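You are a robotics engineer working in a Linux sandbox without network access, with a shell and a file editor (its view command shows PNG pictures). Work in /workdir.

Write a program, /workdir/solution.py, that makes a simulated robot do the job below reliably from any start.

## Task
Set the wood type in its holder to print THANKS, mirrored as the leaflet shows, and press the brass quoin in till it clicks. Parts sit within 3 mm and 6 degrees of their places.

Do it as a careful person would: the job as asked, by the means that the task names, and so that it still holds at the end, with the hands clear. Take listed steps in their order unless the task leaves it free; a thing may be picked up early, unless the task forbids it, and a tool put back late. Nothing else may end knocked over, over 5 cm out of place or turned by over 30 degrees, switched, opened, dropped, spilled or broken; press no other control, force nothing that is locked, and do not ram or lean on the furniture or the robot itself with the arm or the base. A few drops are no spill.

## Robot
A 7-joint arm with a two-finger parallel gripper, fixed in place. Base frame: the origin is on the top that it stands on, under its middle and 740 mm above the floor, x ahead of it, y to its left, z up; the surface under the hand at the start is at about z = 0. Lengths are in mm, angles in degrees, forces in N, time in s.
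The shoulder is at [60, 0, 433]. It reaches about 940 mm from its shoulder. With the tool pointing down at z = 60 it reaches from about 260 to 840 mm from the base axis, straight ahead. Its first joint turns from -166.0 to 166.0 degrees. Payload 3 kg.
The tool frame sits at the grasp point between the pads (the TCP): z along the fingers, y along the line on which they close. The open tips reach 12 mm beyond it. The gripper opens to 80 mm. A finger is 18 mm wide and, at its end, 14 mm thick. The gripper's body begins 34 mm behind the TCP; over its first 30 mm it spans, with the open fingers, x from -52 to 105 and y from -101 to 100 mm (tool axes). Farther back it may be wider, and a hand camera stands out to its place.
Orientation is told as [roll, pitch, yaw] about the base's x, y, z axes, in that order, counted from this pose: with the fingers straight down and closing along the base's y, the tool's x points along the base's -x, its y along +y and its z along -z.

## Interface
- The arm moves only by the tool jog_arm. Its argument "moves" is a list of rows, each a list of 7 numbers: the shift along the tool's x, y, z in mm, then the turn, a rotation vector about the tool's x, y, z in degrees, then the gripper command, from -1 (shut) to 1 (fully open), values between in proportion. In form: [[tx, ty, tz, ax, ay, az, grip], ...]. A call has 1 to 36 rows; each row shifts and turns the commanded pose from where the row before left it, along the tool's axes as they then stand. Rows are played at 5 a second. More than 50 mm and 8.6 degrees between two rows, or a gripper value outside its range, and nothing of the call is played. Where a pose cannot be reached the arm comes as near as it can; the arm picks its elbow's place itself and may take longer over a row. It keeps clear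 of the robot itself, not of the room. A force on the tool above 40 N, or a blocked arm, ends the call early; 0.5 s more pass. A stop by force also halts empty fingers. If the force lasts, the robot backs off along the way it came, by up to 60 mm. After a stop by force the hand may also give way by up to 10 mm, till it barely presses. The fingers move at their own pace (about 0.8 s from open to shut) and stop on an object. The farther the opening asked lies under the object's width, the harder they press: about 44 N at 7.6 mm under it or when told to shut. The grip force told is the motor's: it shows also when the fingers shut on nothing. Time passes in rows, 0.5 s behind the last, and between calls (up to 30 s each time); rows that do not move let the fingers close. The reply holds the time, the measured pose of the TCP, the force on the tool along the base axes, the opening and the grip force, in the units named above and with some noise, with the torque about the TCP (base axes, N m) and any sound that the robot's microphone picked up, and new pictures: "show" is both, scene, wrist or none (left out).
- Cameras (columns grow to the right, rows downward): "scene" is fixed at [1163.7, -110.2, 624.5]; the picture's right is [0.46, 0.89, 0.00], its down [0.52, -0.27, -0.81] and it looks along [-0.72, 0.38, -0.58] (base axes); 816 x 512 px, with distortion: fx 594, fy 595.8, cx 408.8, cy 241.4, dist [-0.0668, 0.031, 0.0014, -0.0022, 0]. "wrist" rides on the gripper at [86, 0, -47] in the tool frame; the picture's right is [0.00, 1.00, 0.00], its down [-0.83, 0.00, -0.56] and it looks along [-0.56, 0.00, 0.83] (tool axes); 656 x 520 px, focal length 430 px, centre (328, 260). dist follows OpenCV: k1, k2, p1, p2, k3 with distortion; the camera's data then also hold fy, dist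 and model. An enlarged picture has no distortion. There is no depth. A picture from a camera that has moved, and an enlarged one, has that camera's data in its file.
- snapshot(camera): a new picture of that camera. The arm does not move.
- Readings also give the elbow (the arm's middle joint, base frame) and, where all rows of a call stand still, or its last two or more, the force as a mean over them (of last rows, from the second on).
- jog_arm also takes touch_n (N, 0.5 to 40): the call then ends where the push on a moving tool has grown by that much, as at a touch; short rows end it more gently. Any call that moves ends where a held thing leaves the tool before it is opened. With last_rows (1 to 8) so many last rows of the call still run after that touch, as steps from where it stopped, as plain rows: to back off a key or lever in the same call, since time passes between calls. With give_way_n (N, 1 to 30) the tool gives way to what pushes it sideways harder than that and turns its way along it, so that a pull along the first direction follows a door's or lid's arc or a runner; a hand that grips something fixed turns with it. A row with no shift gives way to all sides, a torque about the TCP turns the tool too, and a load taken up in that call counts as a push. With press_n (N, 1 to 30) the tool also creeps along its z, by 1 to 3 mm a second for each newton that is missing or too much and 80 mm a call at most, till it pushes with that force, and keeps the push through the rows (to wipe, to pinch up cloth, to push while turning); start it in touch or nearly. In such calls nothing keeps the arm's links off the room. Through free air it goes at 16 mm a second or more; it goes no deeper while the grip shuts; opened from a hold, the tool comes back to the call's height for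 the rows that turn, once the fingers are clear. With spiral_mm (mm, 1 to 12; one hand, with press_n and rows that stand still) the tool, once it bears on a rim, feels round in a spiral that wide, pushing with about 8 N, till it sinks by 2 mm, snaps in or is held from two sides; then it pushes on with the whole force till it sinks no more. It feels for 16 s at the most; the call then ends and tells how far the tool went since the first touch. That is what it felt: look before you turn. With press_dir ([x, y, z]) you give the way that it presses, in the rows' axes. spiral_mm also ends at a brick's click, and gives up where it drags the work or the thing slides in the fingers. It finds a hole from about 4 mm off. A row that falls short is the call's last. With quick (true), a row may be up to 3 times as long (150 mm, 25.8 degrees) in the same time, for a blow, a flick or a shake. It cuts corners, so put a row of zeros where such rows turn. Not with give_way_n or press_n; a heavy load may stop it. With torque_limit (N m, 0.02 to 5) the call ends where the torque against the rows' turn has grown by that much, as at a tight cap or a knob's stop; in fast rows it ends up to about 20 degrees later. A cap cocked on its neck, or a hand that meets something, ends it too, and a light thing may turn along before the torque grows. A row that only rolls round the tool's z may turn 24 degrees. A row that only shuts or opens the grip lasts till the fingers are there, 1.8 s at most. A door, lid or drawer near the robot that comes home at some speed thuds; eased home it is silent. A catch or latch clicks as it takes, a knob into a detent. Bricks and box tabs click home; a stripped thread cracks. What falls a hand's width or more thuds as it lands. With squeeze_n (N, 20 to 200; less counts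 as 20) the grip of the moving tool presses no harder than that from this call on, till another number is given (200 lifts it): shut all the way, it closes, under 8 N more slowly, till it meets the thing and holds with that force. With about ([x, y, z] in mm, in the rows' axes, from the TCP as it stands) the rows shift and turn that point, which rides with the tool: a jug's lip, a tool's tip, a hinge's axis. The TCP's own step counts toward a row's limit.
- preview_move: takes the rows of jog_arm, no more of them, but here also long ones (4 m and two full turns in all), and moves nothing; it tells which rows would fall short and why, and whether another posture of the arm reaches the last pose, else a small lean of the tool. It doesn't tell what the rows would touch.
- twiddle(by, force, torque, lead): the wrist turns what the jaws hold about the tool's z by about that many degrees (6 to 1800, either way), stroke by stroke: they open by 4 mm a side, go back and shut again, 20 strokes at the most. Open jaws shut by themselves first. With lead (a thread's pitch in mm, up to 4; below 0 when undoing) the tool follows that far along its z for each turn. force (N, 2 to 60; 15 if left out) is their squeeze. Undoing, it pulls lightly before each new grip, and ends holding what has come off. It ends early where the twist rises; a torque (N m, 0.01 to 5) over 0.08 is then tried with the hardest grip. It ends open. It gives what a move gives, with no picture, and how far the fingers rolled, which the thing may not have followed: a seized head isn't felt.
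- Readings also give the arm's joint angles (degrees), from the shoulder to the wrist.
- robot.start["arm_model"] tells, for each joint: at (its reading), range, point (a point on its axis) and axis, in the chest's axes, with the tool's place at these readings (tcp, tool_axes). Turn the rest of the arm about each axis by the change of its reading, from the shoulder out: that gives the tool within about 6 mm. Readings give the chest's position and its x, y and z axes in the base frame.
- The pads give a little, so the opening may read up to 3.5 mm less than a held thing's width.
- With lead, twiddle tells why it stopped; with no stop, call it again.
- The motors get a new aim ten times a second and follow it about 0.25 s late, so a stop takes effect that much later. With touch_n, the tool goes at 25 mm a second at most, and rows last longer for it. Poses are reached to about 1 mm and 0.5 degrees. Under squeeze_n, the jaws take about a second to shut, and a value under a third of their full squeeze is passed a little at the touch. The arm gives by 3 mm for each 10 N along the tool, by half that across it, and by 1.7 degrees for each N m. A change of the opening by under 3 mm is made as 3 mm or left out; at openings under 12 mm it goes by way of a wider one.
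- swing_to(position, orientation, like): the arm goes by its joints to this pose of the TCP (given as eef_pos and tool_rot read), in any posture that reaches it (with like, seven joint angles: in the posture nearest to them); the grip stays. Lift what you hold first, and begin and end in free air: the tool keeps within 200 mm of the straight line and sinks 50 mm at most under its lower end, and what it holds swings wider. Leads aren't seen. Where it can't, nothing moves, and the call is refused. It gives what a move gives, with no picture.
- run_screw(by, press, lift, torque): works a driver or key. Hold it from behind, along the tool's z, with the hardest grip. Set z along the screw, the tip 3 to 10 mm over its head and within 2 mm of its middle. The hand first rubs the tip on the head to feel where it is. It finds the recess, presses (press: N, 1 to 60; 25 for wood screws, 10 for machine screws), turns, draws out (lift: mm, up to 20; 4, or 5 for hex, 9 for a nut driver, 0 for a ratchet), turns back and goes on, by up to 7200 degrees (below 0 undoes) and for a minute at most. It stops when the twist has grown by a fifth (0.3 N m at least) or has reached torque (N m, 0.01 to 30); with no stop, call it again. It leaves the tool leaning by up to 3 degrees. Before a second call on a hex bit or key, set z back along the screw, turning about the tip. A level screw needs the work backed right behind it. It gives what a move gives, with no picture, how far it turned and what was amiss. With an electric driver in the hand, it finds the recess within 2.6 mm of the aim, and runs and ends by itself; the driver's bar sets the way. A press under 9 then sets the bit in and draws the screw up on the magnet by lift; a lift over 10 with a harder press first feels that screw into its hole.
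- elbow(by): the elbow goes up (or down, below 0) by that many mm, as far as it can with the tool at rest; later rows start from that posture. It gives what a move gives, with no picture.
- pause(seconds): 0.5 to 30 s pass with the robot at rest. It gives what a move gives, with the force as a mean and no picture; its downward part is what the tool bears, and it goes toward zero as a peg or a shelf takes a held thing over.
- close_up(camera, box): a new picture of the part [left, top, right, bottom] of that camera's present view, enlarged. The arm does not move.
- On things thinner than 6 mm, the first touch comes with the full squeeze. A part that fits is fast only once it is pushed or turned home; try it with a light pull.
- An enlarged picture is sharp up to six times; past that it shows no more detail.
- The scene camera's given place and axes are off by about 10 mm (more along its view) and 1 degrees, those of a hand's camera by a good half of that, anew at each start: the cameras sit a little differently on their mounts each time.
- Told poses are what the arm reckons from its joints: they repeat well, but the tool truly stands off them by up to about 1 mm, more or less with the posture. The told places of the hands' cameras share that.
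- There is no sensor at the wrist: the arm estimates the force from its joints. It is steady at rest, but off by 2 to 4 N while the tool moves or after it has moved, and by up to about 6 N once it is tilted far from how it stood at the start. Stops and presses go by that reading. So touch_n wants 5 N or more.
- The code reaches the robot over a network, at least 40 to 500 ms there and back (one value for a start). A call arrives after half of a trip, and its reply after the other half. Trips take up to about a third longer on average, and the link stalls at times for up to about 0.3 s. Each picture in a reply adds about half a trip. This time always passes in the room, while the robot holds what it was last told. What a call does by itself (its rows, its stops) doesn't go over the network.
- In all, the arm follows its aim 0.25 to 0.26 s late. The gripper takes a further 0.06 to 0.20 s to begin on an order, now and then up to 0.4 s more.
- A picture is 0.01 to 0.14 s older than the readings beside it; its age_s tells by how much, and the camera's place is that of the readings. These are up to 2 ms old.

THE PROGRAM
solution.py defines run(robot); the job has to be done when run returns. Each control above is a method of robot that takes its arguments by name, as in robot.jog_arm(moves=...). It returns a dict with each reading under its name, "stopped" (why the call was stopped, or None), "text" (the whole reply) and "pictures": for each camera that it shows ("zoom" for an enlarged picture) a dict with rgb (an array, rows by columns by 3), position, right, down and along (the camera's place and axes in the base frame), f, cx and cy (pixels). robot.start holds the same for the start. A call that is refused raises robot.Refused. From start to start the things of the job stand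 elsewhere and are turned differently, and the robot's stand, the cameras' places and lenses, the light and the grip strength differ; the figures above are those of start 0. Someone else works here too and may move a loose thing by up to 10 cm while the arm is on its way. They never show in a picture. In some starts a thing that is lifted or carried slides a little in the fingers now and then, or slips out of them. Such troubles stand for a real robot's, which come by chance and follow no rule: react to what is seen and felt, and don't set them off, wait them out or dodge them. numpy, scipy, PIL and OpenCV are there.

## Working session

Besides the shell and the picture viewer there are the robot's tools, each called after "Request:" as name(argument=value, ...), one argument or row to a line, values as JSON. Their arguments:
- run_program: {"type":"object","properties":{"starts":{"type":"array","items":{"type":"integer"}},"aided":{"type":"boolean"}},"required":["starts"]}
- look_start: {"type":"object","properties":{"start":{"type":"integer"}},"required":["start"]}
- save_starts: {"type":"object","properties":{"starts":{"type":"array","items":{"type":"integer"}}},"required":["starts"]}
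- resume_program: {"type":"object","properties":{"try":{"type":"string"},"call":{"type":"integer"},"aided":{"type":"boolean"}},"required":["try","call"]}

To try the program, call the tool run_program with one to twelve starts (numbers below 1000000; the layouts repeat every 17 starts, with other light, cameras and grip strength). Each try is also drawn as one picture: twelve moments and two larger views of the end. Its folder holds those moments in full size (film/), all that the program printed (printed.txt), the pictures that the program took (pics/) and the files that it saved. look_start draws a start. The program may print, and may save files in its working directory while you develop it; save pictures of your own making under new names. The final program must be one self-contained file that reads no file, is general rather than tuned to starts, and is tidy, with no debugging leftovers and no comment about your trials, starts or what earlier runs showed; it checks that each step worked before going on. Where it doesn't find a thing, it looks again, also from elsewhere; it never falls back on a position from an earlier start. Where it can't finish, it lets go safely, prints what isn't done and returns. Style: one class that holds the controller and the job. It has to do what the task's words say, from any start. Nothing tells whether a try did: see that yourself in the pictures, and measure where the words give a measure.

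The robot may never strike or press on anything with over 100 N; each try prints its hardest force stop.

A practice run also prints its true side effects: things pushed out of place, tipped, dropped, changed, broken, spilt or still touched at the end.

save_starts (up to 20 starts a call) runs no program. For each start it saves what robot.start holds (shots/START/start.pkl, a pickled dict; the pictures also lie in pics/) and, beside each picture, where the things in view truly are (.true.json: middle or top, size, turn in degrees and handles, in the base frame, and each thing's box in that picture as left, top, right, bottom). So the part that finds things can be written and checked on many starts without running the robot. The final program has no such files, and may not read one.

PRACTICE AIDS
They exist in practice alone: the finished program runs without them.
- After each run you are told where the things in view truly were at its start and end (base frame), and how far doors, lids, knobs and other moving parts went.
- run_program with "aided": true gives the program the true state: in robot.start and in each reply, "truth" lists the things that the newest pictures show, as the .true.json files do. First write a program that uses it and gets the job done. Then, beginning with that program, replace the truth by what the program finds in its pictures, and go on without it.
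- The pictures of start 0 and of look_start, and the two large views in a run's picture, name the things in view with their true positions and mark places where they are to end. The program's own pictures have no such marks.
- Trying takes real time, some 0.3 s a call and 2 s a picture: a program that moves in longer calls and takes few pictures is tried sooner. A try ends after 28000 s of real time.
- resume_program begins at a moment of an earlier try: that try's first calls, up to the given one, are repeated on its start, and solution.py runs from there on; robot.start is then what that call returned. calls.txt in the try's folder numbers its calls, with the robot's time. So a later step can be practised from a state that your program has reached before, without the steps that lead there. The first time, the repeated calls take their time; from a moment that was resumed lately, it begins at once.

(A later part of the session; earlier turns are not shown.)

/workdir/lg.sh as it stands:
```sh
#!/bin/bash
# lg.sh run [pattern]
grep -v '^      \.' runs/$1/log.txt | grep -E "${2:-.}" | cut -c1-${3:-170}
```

Request:
run_program(
  starts=[5109,5110,5111,5112,5113,5114,5115,5116],
)

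```text
start 5109: the program ran to its end; ended at 351 s after 229 calls; force stops 0; side effects: none; picture: runs/035_start5109/film.png
truly, at the start (base frame, mm): iron type holder middle [503.0, 341.0, 11.0], turned -66.0 degrees; letter t block middle [604.0, 532.0, 18.0], turned -127.0 degrees; letter h block middle [354.0, 248.0, 18.0], turned -141.0 degrees; letter a block middle [666.0, 474.0, 18.0], turned -138.0 degrees; letter n block middle [718.0, 526.0, 18.0], turned -128.0 degrees; letter k block middle [402.0, 174.0, 18.0], turned -148.0 degrees; letter s block middle [278.0, 190.0, 18.0], turned -146.0 degrees; brass quoin middle [334.0, 195.0, 17.0], turned -143.0 degrees; quoin tray middle [342.0, 185.0, 8.0], turned -143.0 degrees; letter y block middle [337.0, 124.0, 18.0], turned -140.0 degrees
truly, at the end (base frame, mm): iron type holder middle [503.0, 341.0, 11.0], turned -66.0 degrees; letter t block middle [535.0, 271.0, 24.0], turned -66.0 degrees; letter h block middle [524.0, 295.0, 24.0], turned -66.0 degrees; letter a block middle [512.0, 321.0, 24.0], turned -66.0 degrees; letter n block middle [500.0, 347.0, 24.0], turned 114.0 degrees; letter k block middle [489.0, 372.0, 24.0], turned -66.0 degrees; letter s block middle [479.0, 395.0, 24.0], turned -66.0 degrees; brass quoin middle [470.0, 415.0, 23.0], turned -66.0 degrees; wood type tray middle [659.0, 529.0, 8.0], turned -132.0 degrees; quoin tray middle [342.0, 185.0, 8.0], turned -143.0 degrees; wood type leaflet middle [708.0, 200.0, 133.0], turned -130.0 degrees; letter e block middle [656.0, 585.0, 18.0], turned -135.0 degrees
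THANKS is set and the quoin has clicked.

start 5110: the program ran to its end; ended at 355 s after 242 calls; force stops 0; side effects: none; picture: runs/035_start5110/film.png
truly, at the start (base frame, mm): iron type holder middle [522.0, 288.0, 11.0], turned 150.0 degrees; letter t block middle [307.0, 240.0, 18.0], turned 37.0 degrees; letter h block middle [748.0, 212.0, 18.0], turned 7.0 degrees; letter a block middle [263.0, 313.0, 18.0], turned 26.0 degrees; letter n block middle [199.0, 276.0, 18.0], turned 36.0 degrees; letter k block middle [747.0, 299.0, 18.0], turned 0.0 degrees; letter s block middle [844.0, 220.0, 18.0], turned 2.0 degrees; brass quoin middle [794.0, 246.0, 17.0], turned 5.0 degrees
truly, at the end (base frame, mm): iron type holder middle [522.0, 288.0, 11.0], turned 150.0 degrees; letter t block middle [456.0, 327.0, 24.0], turned 150.0 degrees; letter h block middle [478.0, 313.0, 24.0], turned -30.0 degrees; letter a block middle [503.0, 299.0, 24.0], turned 150.0 degrees; letter n block middle [528.0, 285.0, 24.0], turned -30.0 degrees; letter k block middle [551.0, 271.0, 24.0], turned 150.0 degrees; letter s block middle [573.0, 258.0, 24.0], turned -30.0 degrees; brass quoin middle [592.0, 247.0, 23.0], turned 150.0 degrees; wood type leaflet middle [494.0, 512.0, 133.0], turned 0.0 degrees; wood type tray middle [255.0, 258.0, 8.0], turned 32.0 degrees; letter e block middle [242.0, 203.0, 18.0], turned 29.0 degrees; quoin tray middle [793.0, 258.0, 8.0], turned 5.0 degrees; letter y block middle [829.0, 307.0, 18.0], turned 8.0 degrees
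THANKS is set and the quoin has clicked.

start 5111: the program ran to its end; ended at 441 s after 251 calls; force stops 1, the hardest at 40 N; side effects: none; picture: runs/035_start5111/film.png
truly, at the start (base frame, mm): iron type holder middle [478.0, 299.0, 11.0], turned -95.0 degrees; letter t block middle [278.0, 183.0, 18.0], turned -28.0 degrees; letter h block middle [690.0, 244.0, 18.0], turned 1.0 degrees; letter a block middle [325.0, 254.0, 18.0], turned -39.0 degrees; letter n block middle [265.0, 296.0, 18.0], turned -29.0 degrees; letter k block middle [698.0, 331.0, 18.0], turned -6.0 degrees; letter s block middle [786.0, 242.0, 18.0], turned -4.0 degrees; brass quoin middle [739.0, 273.0, 17.0], turned -1.0 degrees
truly, at the end (base frame, mm): iron type holder middle [478.0, 299.0, 11.0], turned -95.0 degrees; letter t block middle [472.0, 223.0, 24.0], turned -95.0 degrees; letter h block middle [473.0, 249.0, 24.0], turned 85.0 degrees; letter a block middle [476.0, 277.0, 24.0], turned -95.0 degrees; letter n block middle [479.0, 306.0, 24.0], turned -95.0 degrees; letter k block middle [481.0, 333.0, 24.0], turned -95.0 degrees; letter s block middle [484.0, 359.0, 24.0], turned 84.0 degrees; brass quoin middle [486.0, 380.0, 23.0], turned 85.0 degrees; wood type leaflet middle [506.0, 534.0, 133.0], turned -3.0 degrees; wood type tray middle [272.0, 238.0, 8.0], turned -33.0 degrees; quoin tray middle [739.0, 285.0, 8.0], turned -1.0 degrees; letter e block middle [217.0, 226.0, 18.0], turned -36.0 degrees; letter y block middle [780.0, 330.0, 18.0], turned 2.0 degrees
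Setback: the quoin is not where it was.
THANKS is set and the quoin has clicked.

start 5112: the program ran to its end; ended at 356 s after 252 calls; force stops 0; side effects: none; picture: runs/035_start5112/film.png
truly, at the start (base frame, mm): iron type holder middle [429.0, -155.0, 11.0], turned -116.0 degrees; letter t block middle [261.0, -51.0, 18.0], turned -44.0 degrees; letter h block middle [551.0, -338.0, 18.0], turned -47.0 degrees; letter a block middle [327.0, 3.0, 18.0], turned -55.0 degrees; letter n block middle [281.0, 61.0, 18.0], turned -45.0 degrees; letter k block middle [621.0, -286.0, 18.0], turned -54.0 degrees; letter s block middle [614.0, -411.0, 18.0], turned -52.0 degrees; brass quoin middle [605.0, -355.0, 17.0], turned -49.0 degrees; quoin tray middle [615.0, -347.0, 8.0], turned -49.0 degrees
truly, at the end (base frame, mm): iron type holder middle [429.0, -155.0, 11.0], turned -116.0 degrees; letter t block middle [395.0, -225.0, 24.0], turned -116.0 degrees; letter h block middle [407.0, -201.0, 24.0], turned -116.0 degrees; letter a block middle [419.0, -175.0, 24.0], turned -116.0 degrees; letter n block middle [432.0, -149.0, 24.0], turned -116.0 degrees; letter k block middle [443.0, -125.0, 24.0], turned -116.0 degrees; letter s block middle [455.0, -102.0, 24.0], turned -116.0 degrees; brass quoin middle [464.0, -82.0, 23.0], turned -116.0 degrees; wood type tray middle [271.0, 3.0, 8.0], turned -49.0 degrees; quoin tray middle [615.0, -347.0, 8.0], turned -49.0 degrees; letter y block middle [676.0, -347.0, 18.0], turned -46.0 degrees; wood type leaflet middle [594.0, 122.0, 133.0], turned -42.0 degrees
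THANKS is set and the quoin has clicked.

start 5113: the program ran to its end; ended at 139 s after 242 calls; force stops 0; side effects: none; picture: runs/035_start5113/film.png
truly, at the start (base frame, mm): iron type holder middle [547.0, -204.0, 11.0], turned -176.0 degrees; letter t block middle [281.0, -103.0, 18.0], turned -48.0 degrees; letter h block middle [668.0, -351.0, 18.0], turned -57.0 degrees; letter a block middle [349.0, -53.0, 18.0], turned -59.0 degrees; letter n block middle [307.0, 7.0, 18.0], turned -49.0 degrees; letter k block middle [746.0, -312.0, 18.0], turned -64.0 degrees; letter s block middle [717.0, -434.0, 18.0], turned -62.0 degrees; brass quoin middle [718.0, -377.0, 17.0], turned -59.0 degrees; wood type leaflet middle [733.0, -6.0, 133.0], turned -46.0 degrees; wood type tray middle [294.0, -50.0, 8.0], turned -53.0 degrees; letter e block middle [238.0, -43.0, 18.0], turned -56.0 degrees
truly, at the end (base frame, mm): iron type holder middle [547.0, -204.0, 11.0], turned -176.0 degrees; letter t block middle [470.0, -209.0, 24.0], turned -176.0 degrees; letter h block middle [668.0, -351.0, 18.0], turned -57.0 degrees; letter a block middle [349.0, -53.0, 18.0], turned -59.0 degrees; letter n block middle [307.0, 7.0, 18.0], turned -49.0 degrees; letter k block middle [746.0, -312.0, 18.0], turned -64.0 degrees; letter s block middle [717.0, -434.0, 18.0], turned -62.0 degrees; brass quoin middle [718.0, -377.0, 17.0], turned -59.0 degrees; wood type tray middle [294.0, -50.0, 8.0], turned -53.0 degrees; letter e block middle [238.0, -43.0, 18.0], turned -56.0 degrees; quoin tray middle [729.0, -371.0, 8.0], turned -59.0 degrees; wood type leaflet middle [733.0, -6.0, 133.0], turned -46.0 degrees; letter y block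 middle [789.0, -382.0, 18.0], turned -56.0 degrees
Setback: there is no clear place to look from.
Setback: there is no clear place to look from.
Setback: there is no clear place to look from.
Setback: there is no clear place to look from.
Setback: there is no clear place to look from.
Setback: there is no clear place to look from.
Setback: there is no clear place to look from.
Setback: there is no clear place to look from.
Setback: there is no clear place to look from.
Setback: there is no clear place to look from.
Setback: there is no clear place to look from.
Setback: there is no clear place to look from.
Setback: there is no clear place to look from.
Setback: there is no clear place to look from.
Not done: the H is not set, the A is not set, the N is not set, the K is not set, the S is not set, the quoin is not set, the quoin has not clicked

start 5114: the program ran to its end; ended at 485 s after 260 calls; force stops 0; side effects: none; picture: runs/035_start5114/film.png
truly, at the start (base frame, mm): iron type holder middle [515.0, 221.0, 11.0], turned -9.0 degrees; letter t block middle [656.0, 422.0, 18.0], turned -104.0 degrees; letter h block middle [331.0, 109.0, 18.0], turned -124.0 degrees; letter a block middle [736.0, 393.0, 18.0], turned -115.0 degrees; letter n block middle [762.0, 462.0, 18.0], turned -105.0 degrees; letter k block middle [397.0, 53.0, 18.0], turned -131.0 degrees; letter s block middle [274.0, 32.0, 18.0], turned -129.0 degrees; brass quoin middle [327.0, 53.0, 17.0], turned -126.0 degrees
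truly, at the end (base frame, mm): iron type holder middle [515.0, 220.0, 11.0], turned -9.0 degrees; letter t block middle [591.0, 209.0, 24.0], turned -9.0 degrees; letter h block middle [566.0, 213.0, 24.0], turned 171.0 degrees; letter a block middle [538.0, 217.0, 24.0], turned -9.0 degrees; letter n block middle [509.0, 221.0, 24.0], turned -9.0 degrees; letter k block middle [482.0, 226.0, 24.0], turned -9.0 degrees; letter s block middle [457.0, 229.0, 24.0], turned 171.0 degrees; brass quoin middle [435.0, 233.0, 23.0], turned 171.0 degrees; wood type leaflet middle [709.0, 34.0, 133.0], turned -137.0 degrees; wood type tray middle [707.0, 440.0, 8.0], turned -109.0 degrees; quoin tray middle [336.0, 46.0, 8.0], turned -126.0 degrees; letter e block middle [682.0, 491.0, 18.0], turned -112.0 degrees; letter y block middle [350.0, -14.0, 18.0], turned -123.0 degrees
THANKS is set and the quoin has clicked.

start 5115: the program ran to its end; ended at 400 s after 233 calls; force stops 0; side effects: none; picture: runs/035_start5115/film.png
truly, at the start (base frame, mm): iron type holder middle [540.0, -176.0, 11.0], turned -126.0 degrees; letter t block middle [344.0, -73.0, 18.0], turned -13.0 degrees; letter h block middle [628.0, -339.0, 18.0], turned -36.0 degrees; letter a block middle [372.0, 7.0, 18.0], turned -24.0 degrees; letter n block middle [302.0, 33.0, 18.0], turned -14.0 degrees; letter k block middle [686.0, -274.0, 18.0], turned -43.0 degrees; letter s block middle [703.0, -398.0, 18.0], turned -41.0 degrees; brass quoin middle [684.0, -345.0, 17.0], turned -38.0 degrees; letter e block middle [274.0, -47.0, 18.0], turned -21.0 degrees; wood type tray middle [325.0, -22.0, 8.0], turned -18.0 degrees; quoin tray middle [691.0, -336.0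, 8.0], turned -38.0 degrees; wood type leaflet middle [708.0, 43.0, 133.0], turned -53.0 degrees; letter y block middle [751.0, -324.0, 18.0], turned -35.0 degrees
truly, at the end (base frame, mm): iron type holder middle [539.0, -176.0, 11.0], turned -126.0 degrees; letter t block middle [494.0, -238.0, 24.0], turned -126.0 degrees; letter h block middle [509.0, -217.0, 24.0], turned -126.0 degrees; letter a block middle [526.0, -194.0, 24.0], turned -126.0 degrees; letter n block middle [543.0, -171.0, 24.0], turned 54.0 degrees; letter k block middle [559.0, -149.0, 24.0], turned -126.0 degrees; letter s block middle [574.0, -128.0, 24.0], turned -126.0 degrees; brass quoin middle [587.0, -111.0, 23.0], turned -126.0 degrees; wood type leaflet middle [708.0, 43.0, 133.0], turned -53.0 degrees; quoin tray middle [691.0, -336.0, 8.0], turned -38.0 degrees; letter y block middle [751.0, -324.0, 18.0], turned -35.0 degrees; wood type tray middle [325.0, -22.0, 8.0], turned -18.0 degrees; letter e block middle [274.0, -47.0, 18.0], turned -21.0 degrees
THANKS is set and the quoin has clicked.

start 5116: the program ran to its end; ended at 347 s after 239 calls; force stops 0; side effects: none; picture: runs/035_start5116/film.png
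truly, at the start (base frame, mm): iron type holder middle [564.0, 268.0, 11.0], turned -87.0 degrees; letter t block middle [275.0, 221.0, 18.0], turned -17.0 degrees; letter h block middle [696.0, 280.0, 18.0], turned -8.0 degrees; letter a block middle [309.0, 299.0, 18.0], turned -28.0 degrees; letter n block middle [241.0, 330.0, 18.0], turned -18.0 degrees; letter k block middle [717.0, 365.0, 18.0], turned -15.0 degrees; letter s block middle [790.0, 263.0, 18.0], turned -13.0 degrees; brass quoin middle [748.0, 301.0, 17.0], turned -10.0 degrees; wood type tray middle [260.0, 274.0, 8.0], turned -22.0 degrees; letter e block middle [208.0, 252.0, 18.0], turned -25.0 degrees; quoin tray middle [750.0, 313.0, 8.0], turned -10.0 degrees; wood type leaflet middle [503.0, 554.0, 133.0], turned -1.0 degrees
truly, at the end (base frame, mm): iron type holder middle [564.0, 268.0, 11.0], turned -87.0 degrees; letter t block middle [568.0, 191.0, 24.0], turned -87.0 degrees; letter h block middle [566.0, 217.0, 24.0], turned -87.0 degrees; letter a block middle [565.0, 246.0, 24.0], turned -87.0 degrees; letter n block middle [564.0, 275.0, 24.0], turned -87.0 degrees; letter k block middle [562.0, 302.0, 24.0], turned -87.0 degrees; letter s block middle [561.0, 328.0, 24.0], turned -88.0 degrees; brass quoin middle [560.0, 349.0, 23.0], turned -87.0 degrees; quoin tray middle [750.0, 313.0, 8.0], turned -10.0 degrees; wood type leaflet middle [503.0, 554.0, 133.0], turned -1.0 degrees; letter y block middle [798.0, 351.0, 18.0], turned -7.0 degrees; wood type tray middle [260.0, 274.0, 8.0], turned -22.0 degrees; letter e block middle [208.0, 252.0, 18.0], turned -25.0 degrees
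THANKS is set and the quoin has clicked.
```

```bash
cd /workdir && ./lg.sh 035_start5113 '.' 220 | tail -70
```

```text
107s p11   preview: would fall short: row 1, 2, 3, 4, 5, 6 (row 1: joint 6 at its end (1 is at the shoulder); short by 4.0 mm and 1.0 degrees; another posture of the arm reaches the last pos
107s p11   preview: would fall short: row 2, 3, 4, 5, 6, 7 (row 2: joint 6, 7 at its end (1 is at the shoulder); short by 20.0 mm and 6.0 degrees; another posture of the arm reaches the last
107s p11   preview: would fall short: row 2, 3, 4, 5, 6, 7, 8, 9, 10 (row 2: joint 6, 7 at its end (1 is at the shoulder); short by 9.0 mm and 3.0 degrees; another posture of the arm reaches
107s p11   preview: would fall short: row 3, 4, 5, 6, 7, 8, 9, 10, 11 (row 3: joint 6, 7 at its end (1 is at the shoulder); short by 14.0 mm and 5.0 degrees; another posture of the arm reach
107s p11   preview: would fall short: row 1, 2, 3, 4 (row 1: joint 6, 7 at its end (1 is at the shoulder); short by 5.0 mm and 1.0 degrees; another posture of the arm reaches the last pose)
107s p11   preview: would fall short: row 3, 4, 5, 6, 7, 8, 9, 10, 11, 12, 13, 14 (row 3: joint 6, 7 at its end (1 is at the shoulder); short by 11.0 mm and 6.0 degrees; another posture of t
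107s p11   preview: would fall short: row 2, 3, 4, 5 (row 2: joint 6, 7 at its end (1 is at the shoulder); short by 22.0 mm and 6.0 degrees; another posture of the arm reaches the last pose)
107s p11   preview: would fall short: row 4, 5, 6, 7, 8, 9, 10, 11, 12, 13, 15 (row 4: joint 6, 7 at its end (1 is at the shoulder); short by 10.0 mm and 5.0 degrees; another posture of the 
107s p11   preview: would fall short: row 2, 3, 4, 5, 6 (row 2: joint 6, 7 at its end (1 is at the shoulder); short by 22.0 mm and 8.0 degrees; another posture of the arm reaches the last po
107s p11   preview: would fall short: row 2, 3, 4, 5, 6, 7, 8 (row 2: joint 6, 7 at its end (1 is at the shoulder); short by 7.0 mm and 2.0 degrees; another posture of the arm reaches the la
107s p11   preview: would fall short: row 2, 3, 4, 5, 6, 7 (row 2: joint 6, 7 at its end (1 is at the shoulder); short by 16.0 mm and 6.0 degrees; another posture of the arm reaches the last
107s p11   preview: would fall short: row 3, 4, 5, 6, 7, 8, 9, 10, 11, 12, 13, 14, 15, 16, 17, 18 (row 3: joint 6, 7 at its end (1 is at the shoulder); short by 6.0 mm and 4.0 degrees; anoth
107s p11   preview: would fall short: row 3, 4, 5, 6, 7, 8, 9 (row 3: joint 6, 7 at its end (1 is at the shoulder); short by 11.0 mm and 4.0 degrees; another posture of the arm reaches the l
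107s p11 SETBACK there is no clear place to look from
107s p11   preview: would fall short: row 1, 2, 3, 4, 5, 6 (row 1: joint 6 at its end (1 is at the shoulder); short by 4.0 mm and 1.0 degrees; another posture of the arm reaches the last pos
107s p11   preview: would fall short: row 2, 3, 4, 5, 6, 7 (row 2: joint 6, 7 at its end (1 is at the shoulder); short by 20.0 mm and 6.0 degrees; another posture of the arm reaches the last
107s p11   preview: would fall short: row 2, 3, 4, 5, 6, 7, 8, 9, 10 (row 2: joint 6, 7 at its end (1 is at the shoulder); short by 9.0 mm and 3.0 degrees; another posture of the arm reaches
107s p11   preview: would fall short: row 3, 4, 5, 6, 7, 8, 9, 10, 11 (row 3: joint 6, 7 at its end (1 is at the shoulder); short by 14.0 mm and 5.0 degrees; another posture of the arm reach
107s p11   preview: would fall short: row 1, 2, 3, 4 (row 1: joint 6, 7 at its end (1 is at the shoulder); short by 5.0 mm and 1.0 degrees; another posture of the arm reaches the last pose)
107s p11   preview: would fall short: row 3, 4, 5, 6, 7, 8, 9, 10, 11, 12, 13, 14 (row 3: joint 6, 7 at its end (1 is at the shoulder); short by 11.0 mm and 6.0 degrees; another posture of t
107s p11   preview: would fall short: row 2, 3, 4, 5 (row 2: joint 6, 7 at its end (1 is at the shoulder); short by 22.0 mm and 6.0 degrees; another posture of the arm reaches the last pose)
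107s p11   preview: would fall short: row 4, 5, 6, 7, 8, 9, 10, 11, 12, 13, 15 (row 4: joint 6, 7 at its end (1 is at the shoulder); short by 10.0 mm and 5.0 degrees; another posture of the 
107s p11   preview: would fall short: row 2, 3, 4, 5, 6 (row 2: joint 6, 7 at its end (1 is at the shoulder); short by 22.0 mm and 8.0 degrees; another posture of the arm reaches the last po
107s p11   preview: would fall short: row 2, 3, 4, 5, 6, 7, 8 (row 2: joint 6, 7 at its end (1 is at the shoulder); short by 7.0 mm and 2.0 degrees; another posture of the arm reaches the la
107s p11   preview: would fall short: row 2, 3, 4, 5, 6, 7 (row 2: joint 6, 7 at its end (1 is at the shoulder); short by 16.0 mm and 6.0 degrees; another posture of the arm reaches the last
107s p11   preview: would fall short: row 3, 4, 5, 6, 7, 8, 9, 10, 11, 12, 13, 14, 15, 16, 17, 18 (row 3: joint 6, 7 at its end (1 is at the shoulder); short by 6.0 mm and 4.0 degrees; anoth
107s p11   preview: would fall short: row 3, 4, 5, 6, 7, 8, 9 (row 3: joint 6, 7 at its end (1 is at the shoulder); short by 11.0 mm and 4.0 degrees; another posture of the arm reaches the l
107s p11 SETBACK there is no clear place to look from
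107s p11   preview: would fall short: row 1, 2, 3, 4, 5, 6 (row 1: joint 6 at its end (1 is at the shoulder); short by 4.0 mm and 1.0 degrees; another posture of the arm reaches the last pos
107s p11   preview: would fall short: row 2, 3, 4, 5, 6, 7 (row 2: joint 6, 7 at its end (1 is at the shoulder); short by 20.0 mm and 6.0 degrees; another posture of the arm reaches the last
107s p11   preview: would fall short: row 2, 3, 4, 5, 6, 7, 8, 9, 10 (row 2: joint 6, 7 at its end (1 is at the shoulder); short by 9.0 mm and 3.0 degrees; another posture of the arm reaches
107s p11   preview: would fall short: row 3, 4, 5, 6, 7, 8, 9, 10, 11 (row 3: joint 6, 7 at its end (1 is at the shoulder); short by 14.0 mm and 5.0 degrees; another posture of the arm reach
107s p11   preview: would fall short: row 1, 2, 3, 4 (row 1: joint 6, 7 at its end (1 is at the shoulder); short by 5.0 mm and 1.0 degrees; another posture of the arm reaches the last pose)
107s p11   preview: would fall short: row 3, 4, 5, 6, 7, 8, 9, 10, 11, 12, 13, 14 (row 3: joint 6, 7 at its end (1 is at the shoulder); short by 11.0 mm and 6.0 degrees; another posture of t
107s p11   preview: would fall short: row 2, 3, 4, 5 (row 2: joint 6, 7 at its end (1 is at the shoulder); short by 22.0 mm and 6.0 degrees; another posture of the arm reaches the last pose)
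107s p11   preview: would fall short: row 4, 5, 6, 7, 8, 9, 10, 11, 12, 13, 15 (row 4: joint 6, 7 at its end (1 is at the shoulder); short by 10.0 mm and 5.0 degrees; another posture of the 
107s p11   preview: would fall short: row 2, 3, 4, 5, 6 (row 2: joint 6, 7 at its end (1 is at the shoulder); short by 22.0 mm and 8.0 degrees; another posture of the arm reaches the last po
107s p11   preview: would fall short: row 2, 3, 4, 5, 6, 7, 8 (row 2: joint 6, 7 at its end (1 is at the shoulder); short by 7.0 mm and 2.0 degrees; another posture of the arm reaches the la
107s p11   preview: would fall short: row 2, 3, 4, 5, 6, 7 (row 2: joint 6, 7 at its end (1 is at the shoulder); short by 16.0 mm and 6.0 degrees; another posture of the arm reaches the last
107s p11   preview: would fall short: row 3, 4, 5, 6, 7, 8, 9, 10, 11, 12, 13, 14, 15, 16, 17, 18 (row 3: joint 6, 7 at its end (1 is at the shoulder); short by 6.0 mm and 4.0 degrees; anoth
107s p11   preview: would fall short: row 3, 4, 5, 6, 7, 8, 9 (row 3: joint 6, 7 at its end (1 is at the shoulder); short by 11.0 mm and 4.0 degrees; another posture of the arm reaches the l
107s p11 SETBACK there is no clear place to look from
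107s p11   preview: would fall short: row 1, 2, 3, 4, 5, 6 (row 1: joint 6 at its end (1 is at the shoulder); short by 4.0 mm and 1.0 degrees; another posture of the arm reaches the last pos
107s p11   preview: would fall short: row 2, 3, 4, 5, 6, 7 (row 2: joint 6, 7 at its end (1 is at the shoulder); short by 20.0 mm and 6.0 degrees; another posture of the arm reaches the last
107s p11   preview: would fall short: row 2, 3, 4, 5, 6, 7, 8, 9, 10 (row 2: joint 6, 7 at its end (1 is at the shoulder); short by 9.0 mm and 3.0 degrees; another posture of the arm reaches
107s p11   preview: would fall short: row 3, 4, 5, 6, 7, 8, 9, 10, 11 (row 3: joint 6, 7 at its end (1 is at the shoulder); short by 14.0 mm and 5.0 degrees; another posture of the arm reach
107s p11   preview: would fall short: row 1, 2, 3, 4 (row 1: joint 6, 7 at its end (1 is at the shoulder); short by 5.0 mm and 1.0 degrees; another posture of the arm reaches the last pose)
107s p11   preview: would fall short: row 3, 4, 5, 6, 7, 8, 9, 10, 11, 12, 13, 14 (row 3: joint 6, 7 at its end (1 is at the shoulder); short by 11.0 mm and 6.0 degrees; another posture of t
107s p11   preview: would fall short: row 2, 3, 4, 5 (row 2: joint 6, 7 at its end (1 is at the shoulder); short by 22.0 mm and 6.0 degrees; another posture of the arm reaches the last pose)
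107s p11   preview: would fall short: row 4, 5, 6, 7, 8, 9, 10, 11, 12, 13, 15 (row 4: joint 6, 7 at its end (1 is at the shoulder); short by 10.0 mm and 5.0 degrees; another posture of the 
107s p11   preview: would fall short: row 2, 3, 4, 5, 6 (row 2: joint 6, 7 at its end (1 is at the shoulder); short by 22.0 mm and 8.0 degrees; another posture of the arm reaches the last po
107s p11   preview: would fall short: row 2, 3, 4, 5, 6, 7, 8 (row 2: joint 6, 7 at its end (1 is at the shoulder); short by 7.0 mm and 2.0 degrees; another posture of the arm reaches the la
107s p11   preview: would fall short: row 2, 3, 4, 5, 6, 7 (row 2: joint 6, 7 at its end (1 is at the shoulder); short by 16.0 mm and 6.0 degrees; another posture of the arm reaches the last
107s p11   preview: would fall short: row 3, 4, 5, 6, 7, 8, 9, 10, 11, 12, 13, 14, 15, 16, 17, 18 (row 3: joint 6, 7 at its end (1 is at the shoulder); short by 6.0 mm and 4.0 degrees; anoth
107s p11   preview: would fall short: row 3, 4, 5, 6, 7, 8, 9 (row 3: joint 6, 7 at its end (1 is at the shoulder); short by 11.0 mm and 4.0 degrees; another posture of the arm reaches the l
107s p11 SETBACK there is no clear place to look from
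107s p11   preview: would fall short: row 1, 2, 3, 4, 5, 6 (row 1: joint 6 at its end (1 is at the shoulder); short by 4.0 mm and 1.0 degrees; another posture of the arm reaches the last pos
107s p11   preview: would fall short: row 2, 3, 4, 5, 6, 7 (row 2: joint 6, 7 at its end (1 is at the shoulder); short by 20.0 mm and 6.0 degrees; another posture of the arm reaches the last
107s p11   preview: would fall short: row 2, 3, 4, 5, 6, 7, 8, 9, 10 (row 2: joint 6, 7 at its end (1 is at the shoulder); short by 9.0 mm and 3.0 degrees; another posture of the arm reaches
107s p11   preview: would fall short: row 3, 4, 5, 6, 7, 8, 9, 10, 11 (row 3: joint 6, 7 at its end (1 is at the shoulder); short by 14.0 mm and 5.0 degrees; another posture of the arm reach
107s p11   preview: would fall short: row 1, 2, 3, 4 (row 1: joint 6, 7 at its end (1 is at the shoulder); short by 5.0 mm and 1.0 degrees; another posture of the arm reaches the last pose)
107s p11   preview: would fall short: row 3, 4, 5, 6, 7, 8, 9, 10, 11, 12, 13, 14 (row 3: joint 6, 7 at its end (1 is at the shoulder); short by 11.0 mm and 6.0 degrees; another posture of t
107s p11   preview: would fall short: row 2, 3, 4, 5 (row 2: joint 6, 7 at its end (1 is at the shoulder); short by 22.0 mm and 6.0 degrees; another posture of the arm reaches the last pose)
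107s p11   preview: would fall short: row 4, 5, 6, 7, 8, 9, 10, 11, 12, 13, 15 (row 4: joint 6, 7 at its end (1 is at the shoulder); short by 10.0 mm and 5.0 degrees; another posture of the 
107s p11   preview: would fall short: row 2, 3, 4, 5, 6 (row 2: joint 6, 7 at its end (1 is at the shoulder); short by 22.0 mm and 8.0 degrees; another posture of the arm reaches the last po
107s p11   preview: would fall short: row 2, 3, 4, 5, 6, 7, 8 (row 2: joint 6, 7 at its end (1 is at the shoulder); short by 7.0 mm and 2.0 degrees; another posture of the arm reaches the la
107s p11   preview: would fall short: row 2, 3, 4, 5, 6, 7 (row 2: joint 6, 7 at its end (1 is at the shoulder); short by 16.0 mm and 6.0 degrees; another posture of the arm reaches the last
107s p11   preview: would fall short: row 3, 4, 5, 6, 7, 8, 9, 10, 11, 12, 13, 14, 15, 16, 17, 18 (row 3: joint 6, 7 at its end (1 is at the shoulder); short by 6.0 mm and 4.0 degrees; anoth
107s p11   preview: would fall short: row 3, 4, 5, 6, 7, 8, 9 (row 3: joint 6, 7 at its end (1 is at the shoulder); short by 11.0 mm and 4.0 degrees; another posture of the arm reaches the l
107s p11 SETBACK there is no clear place to look from
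```

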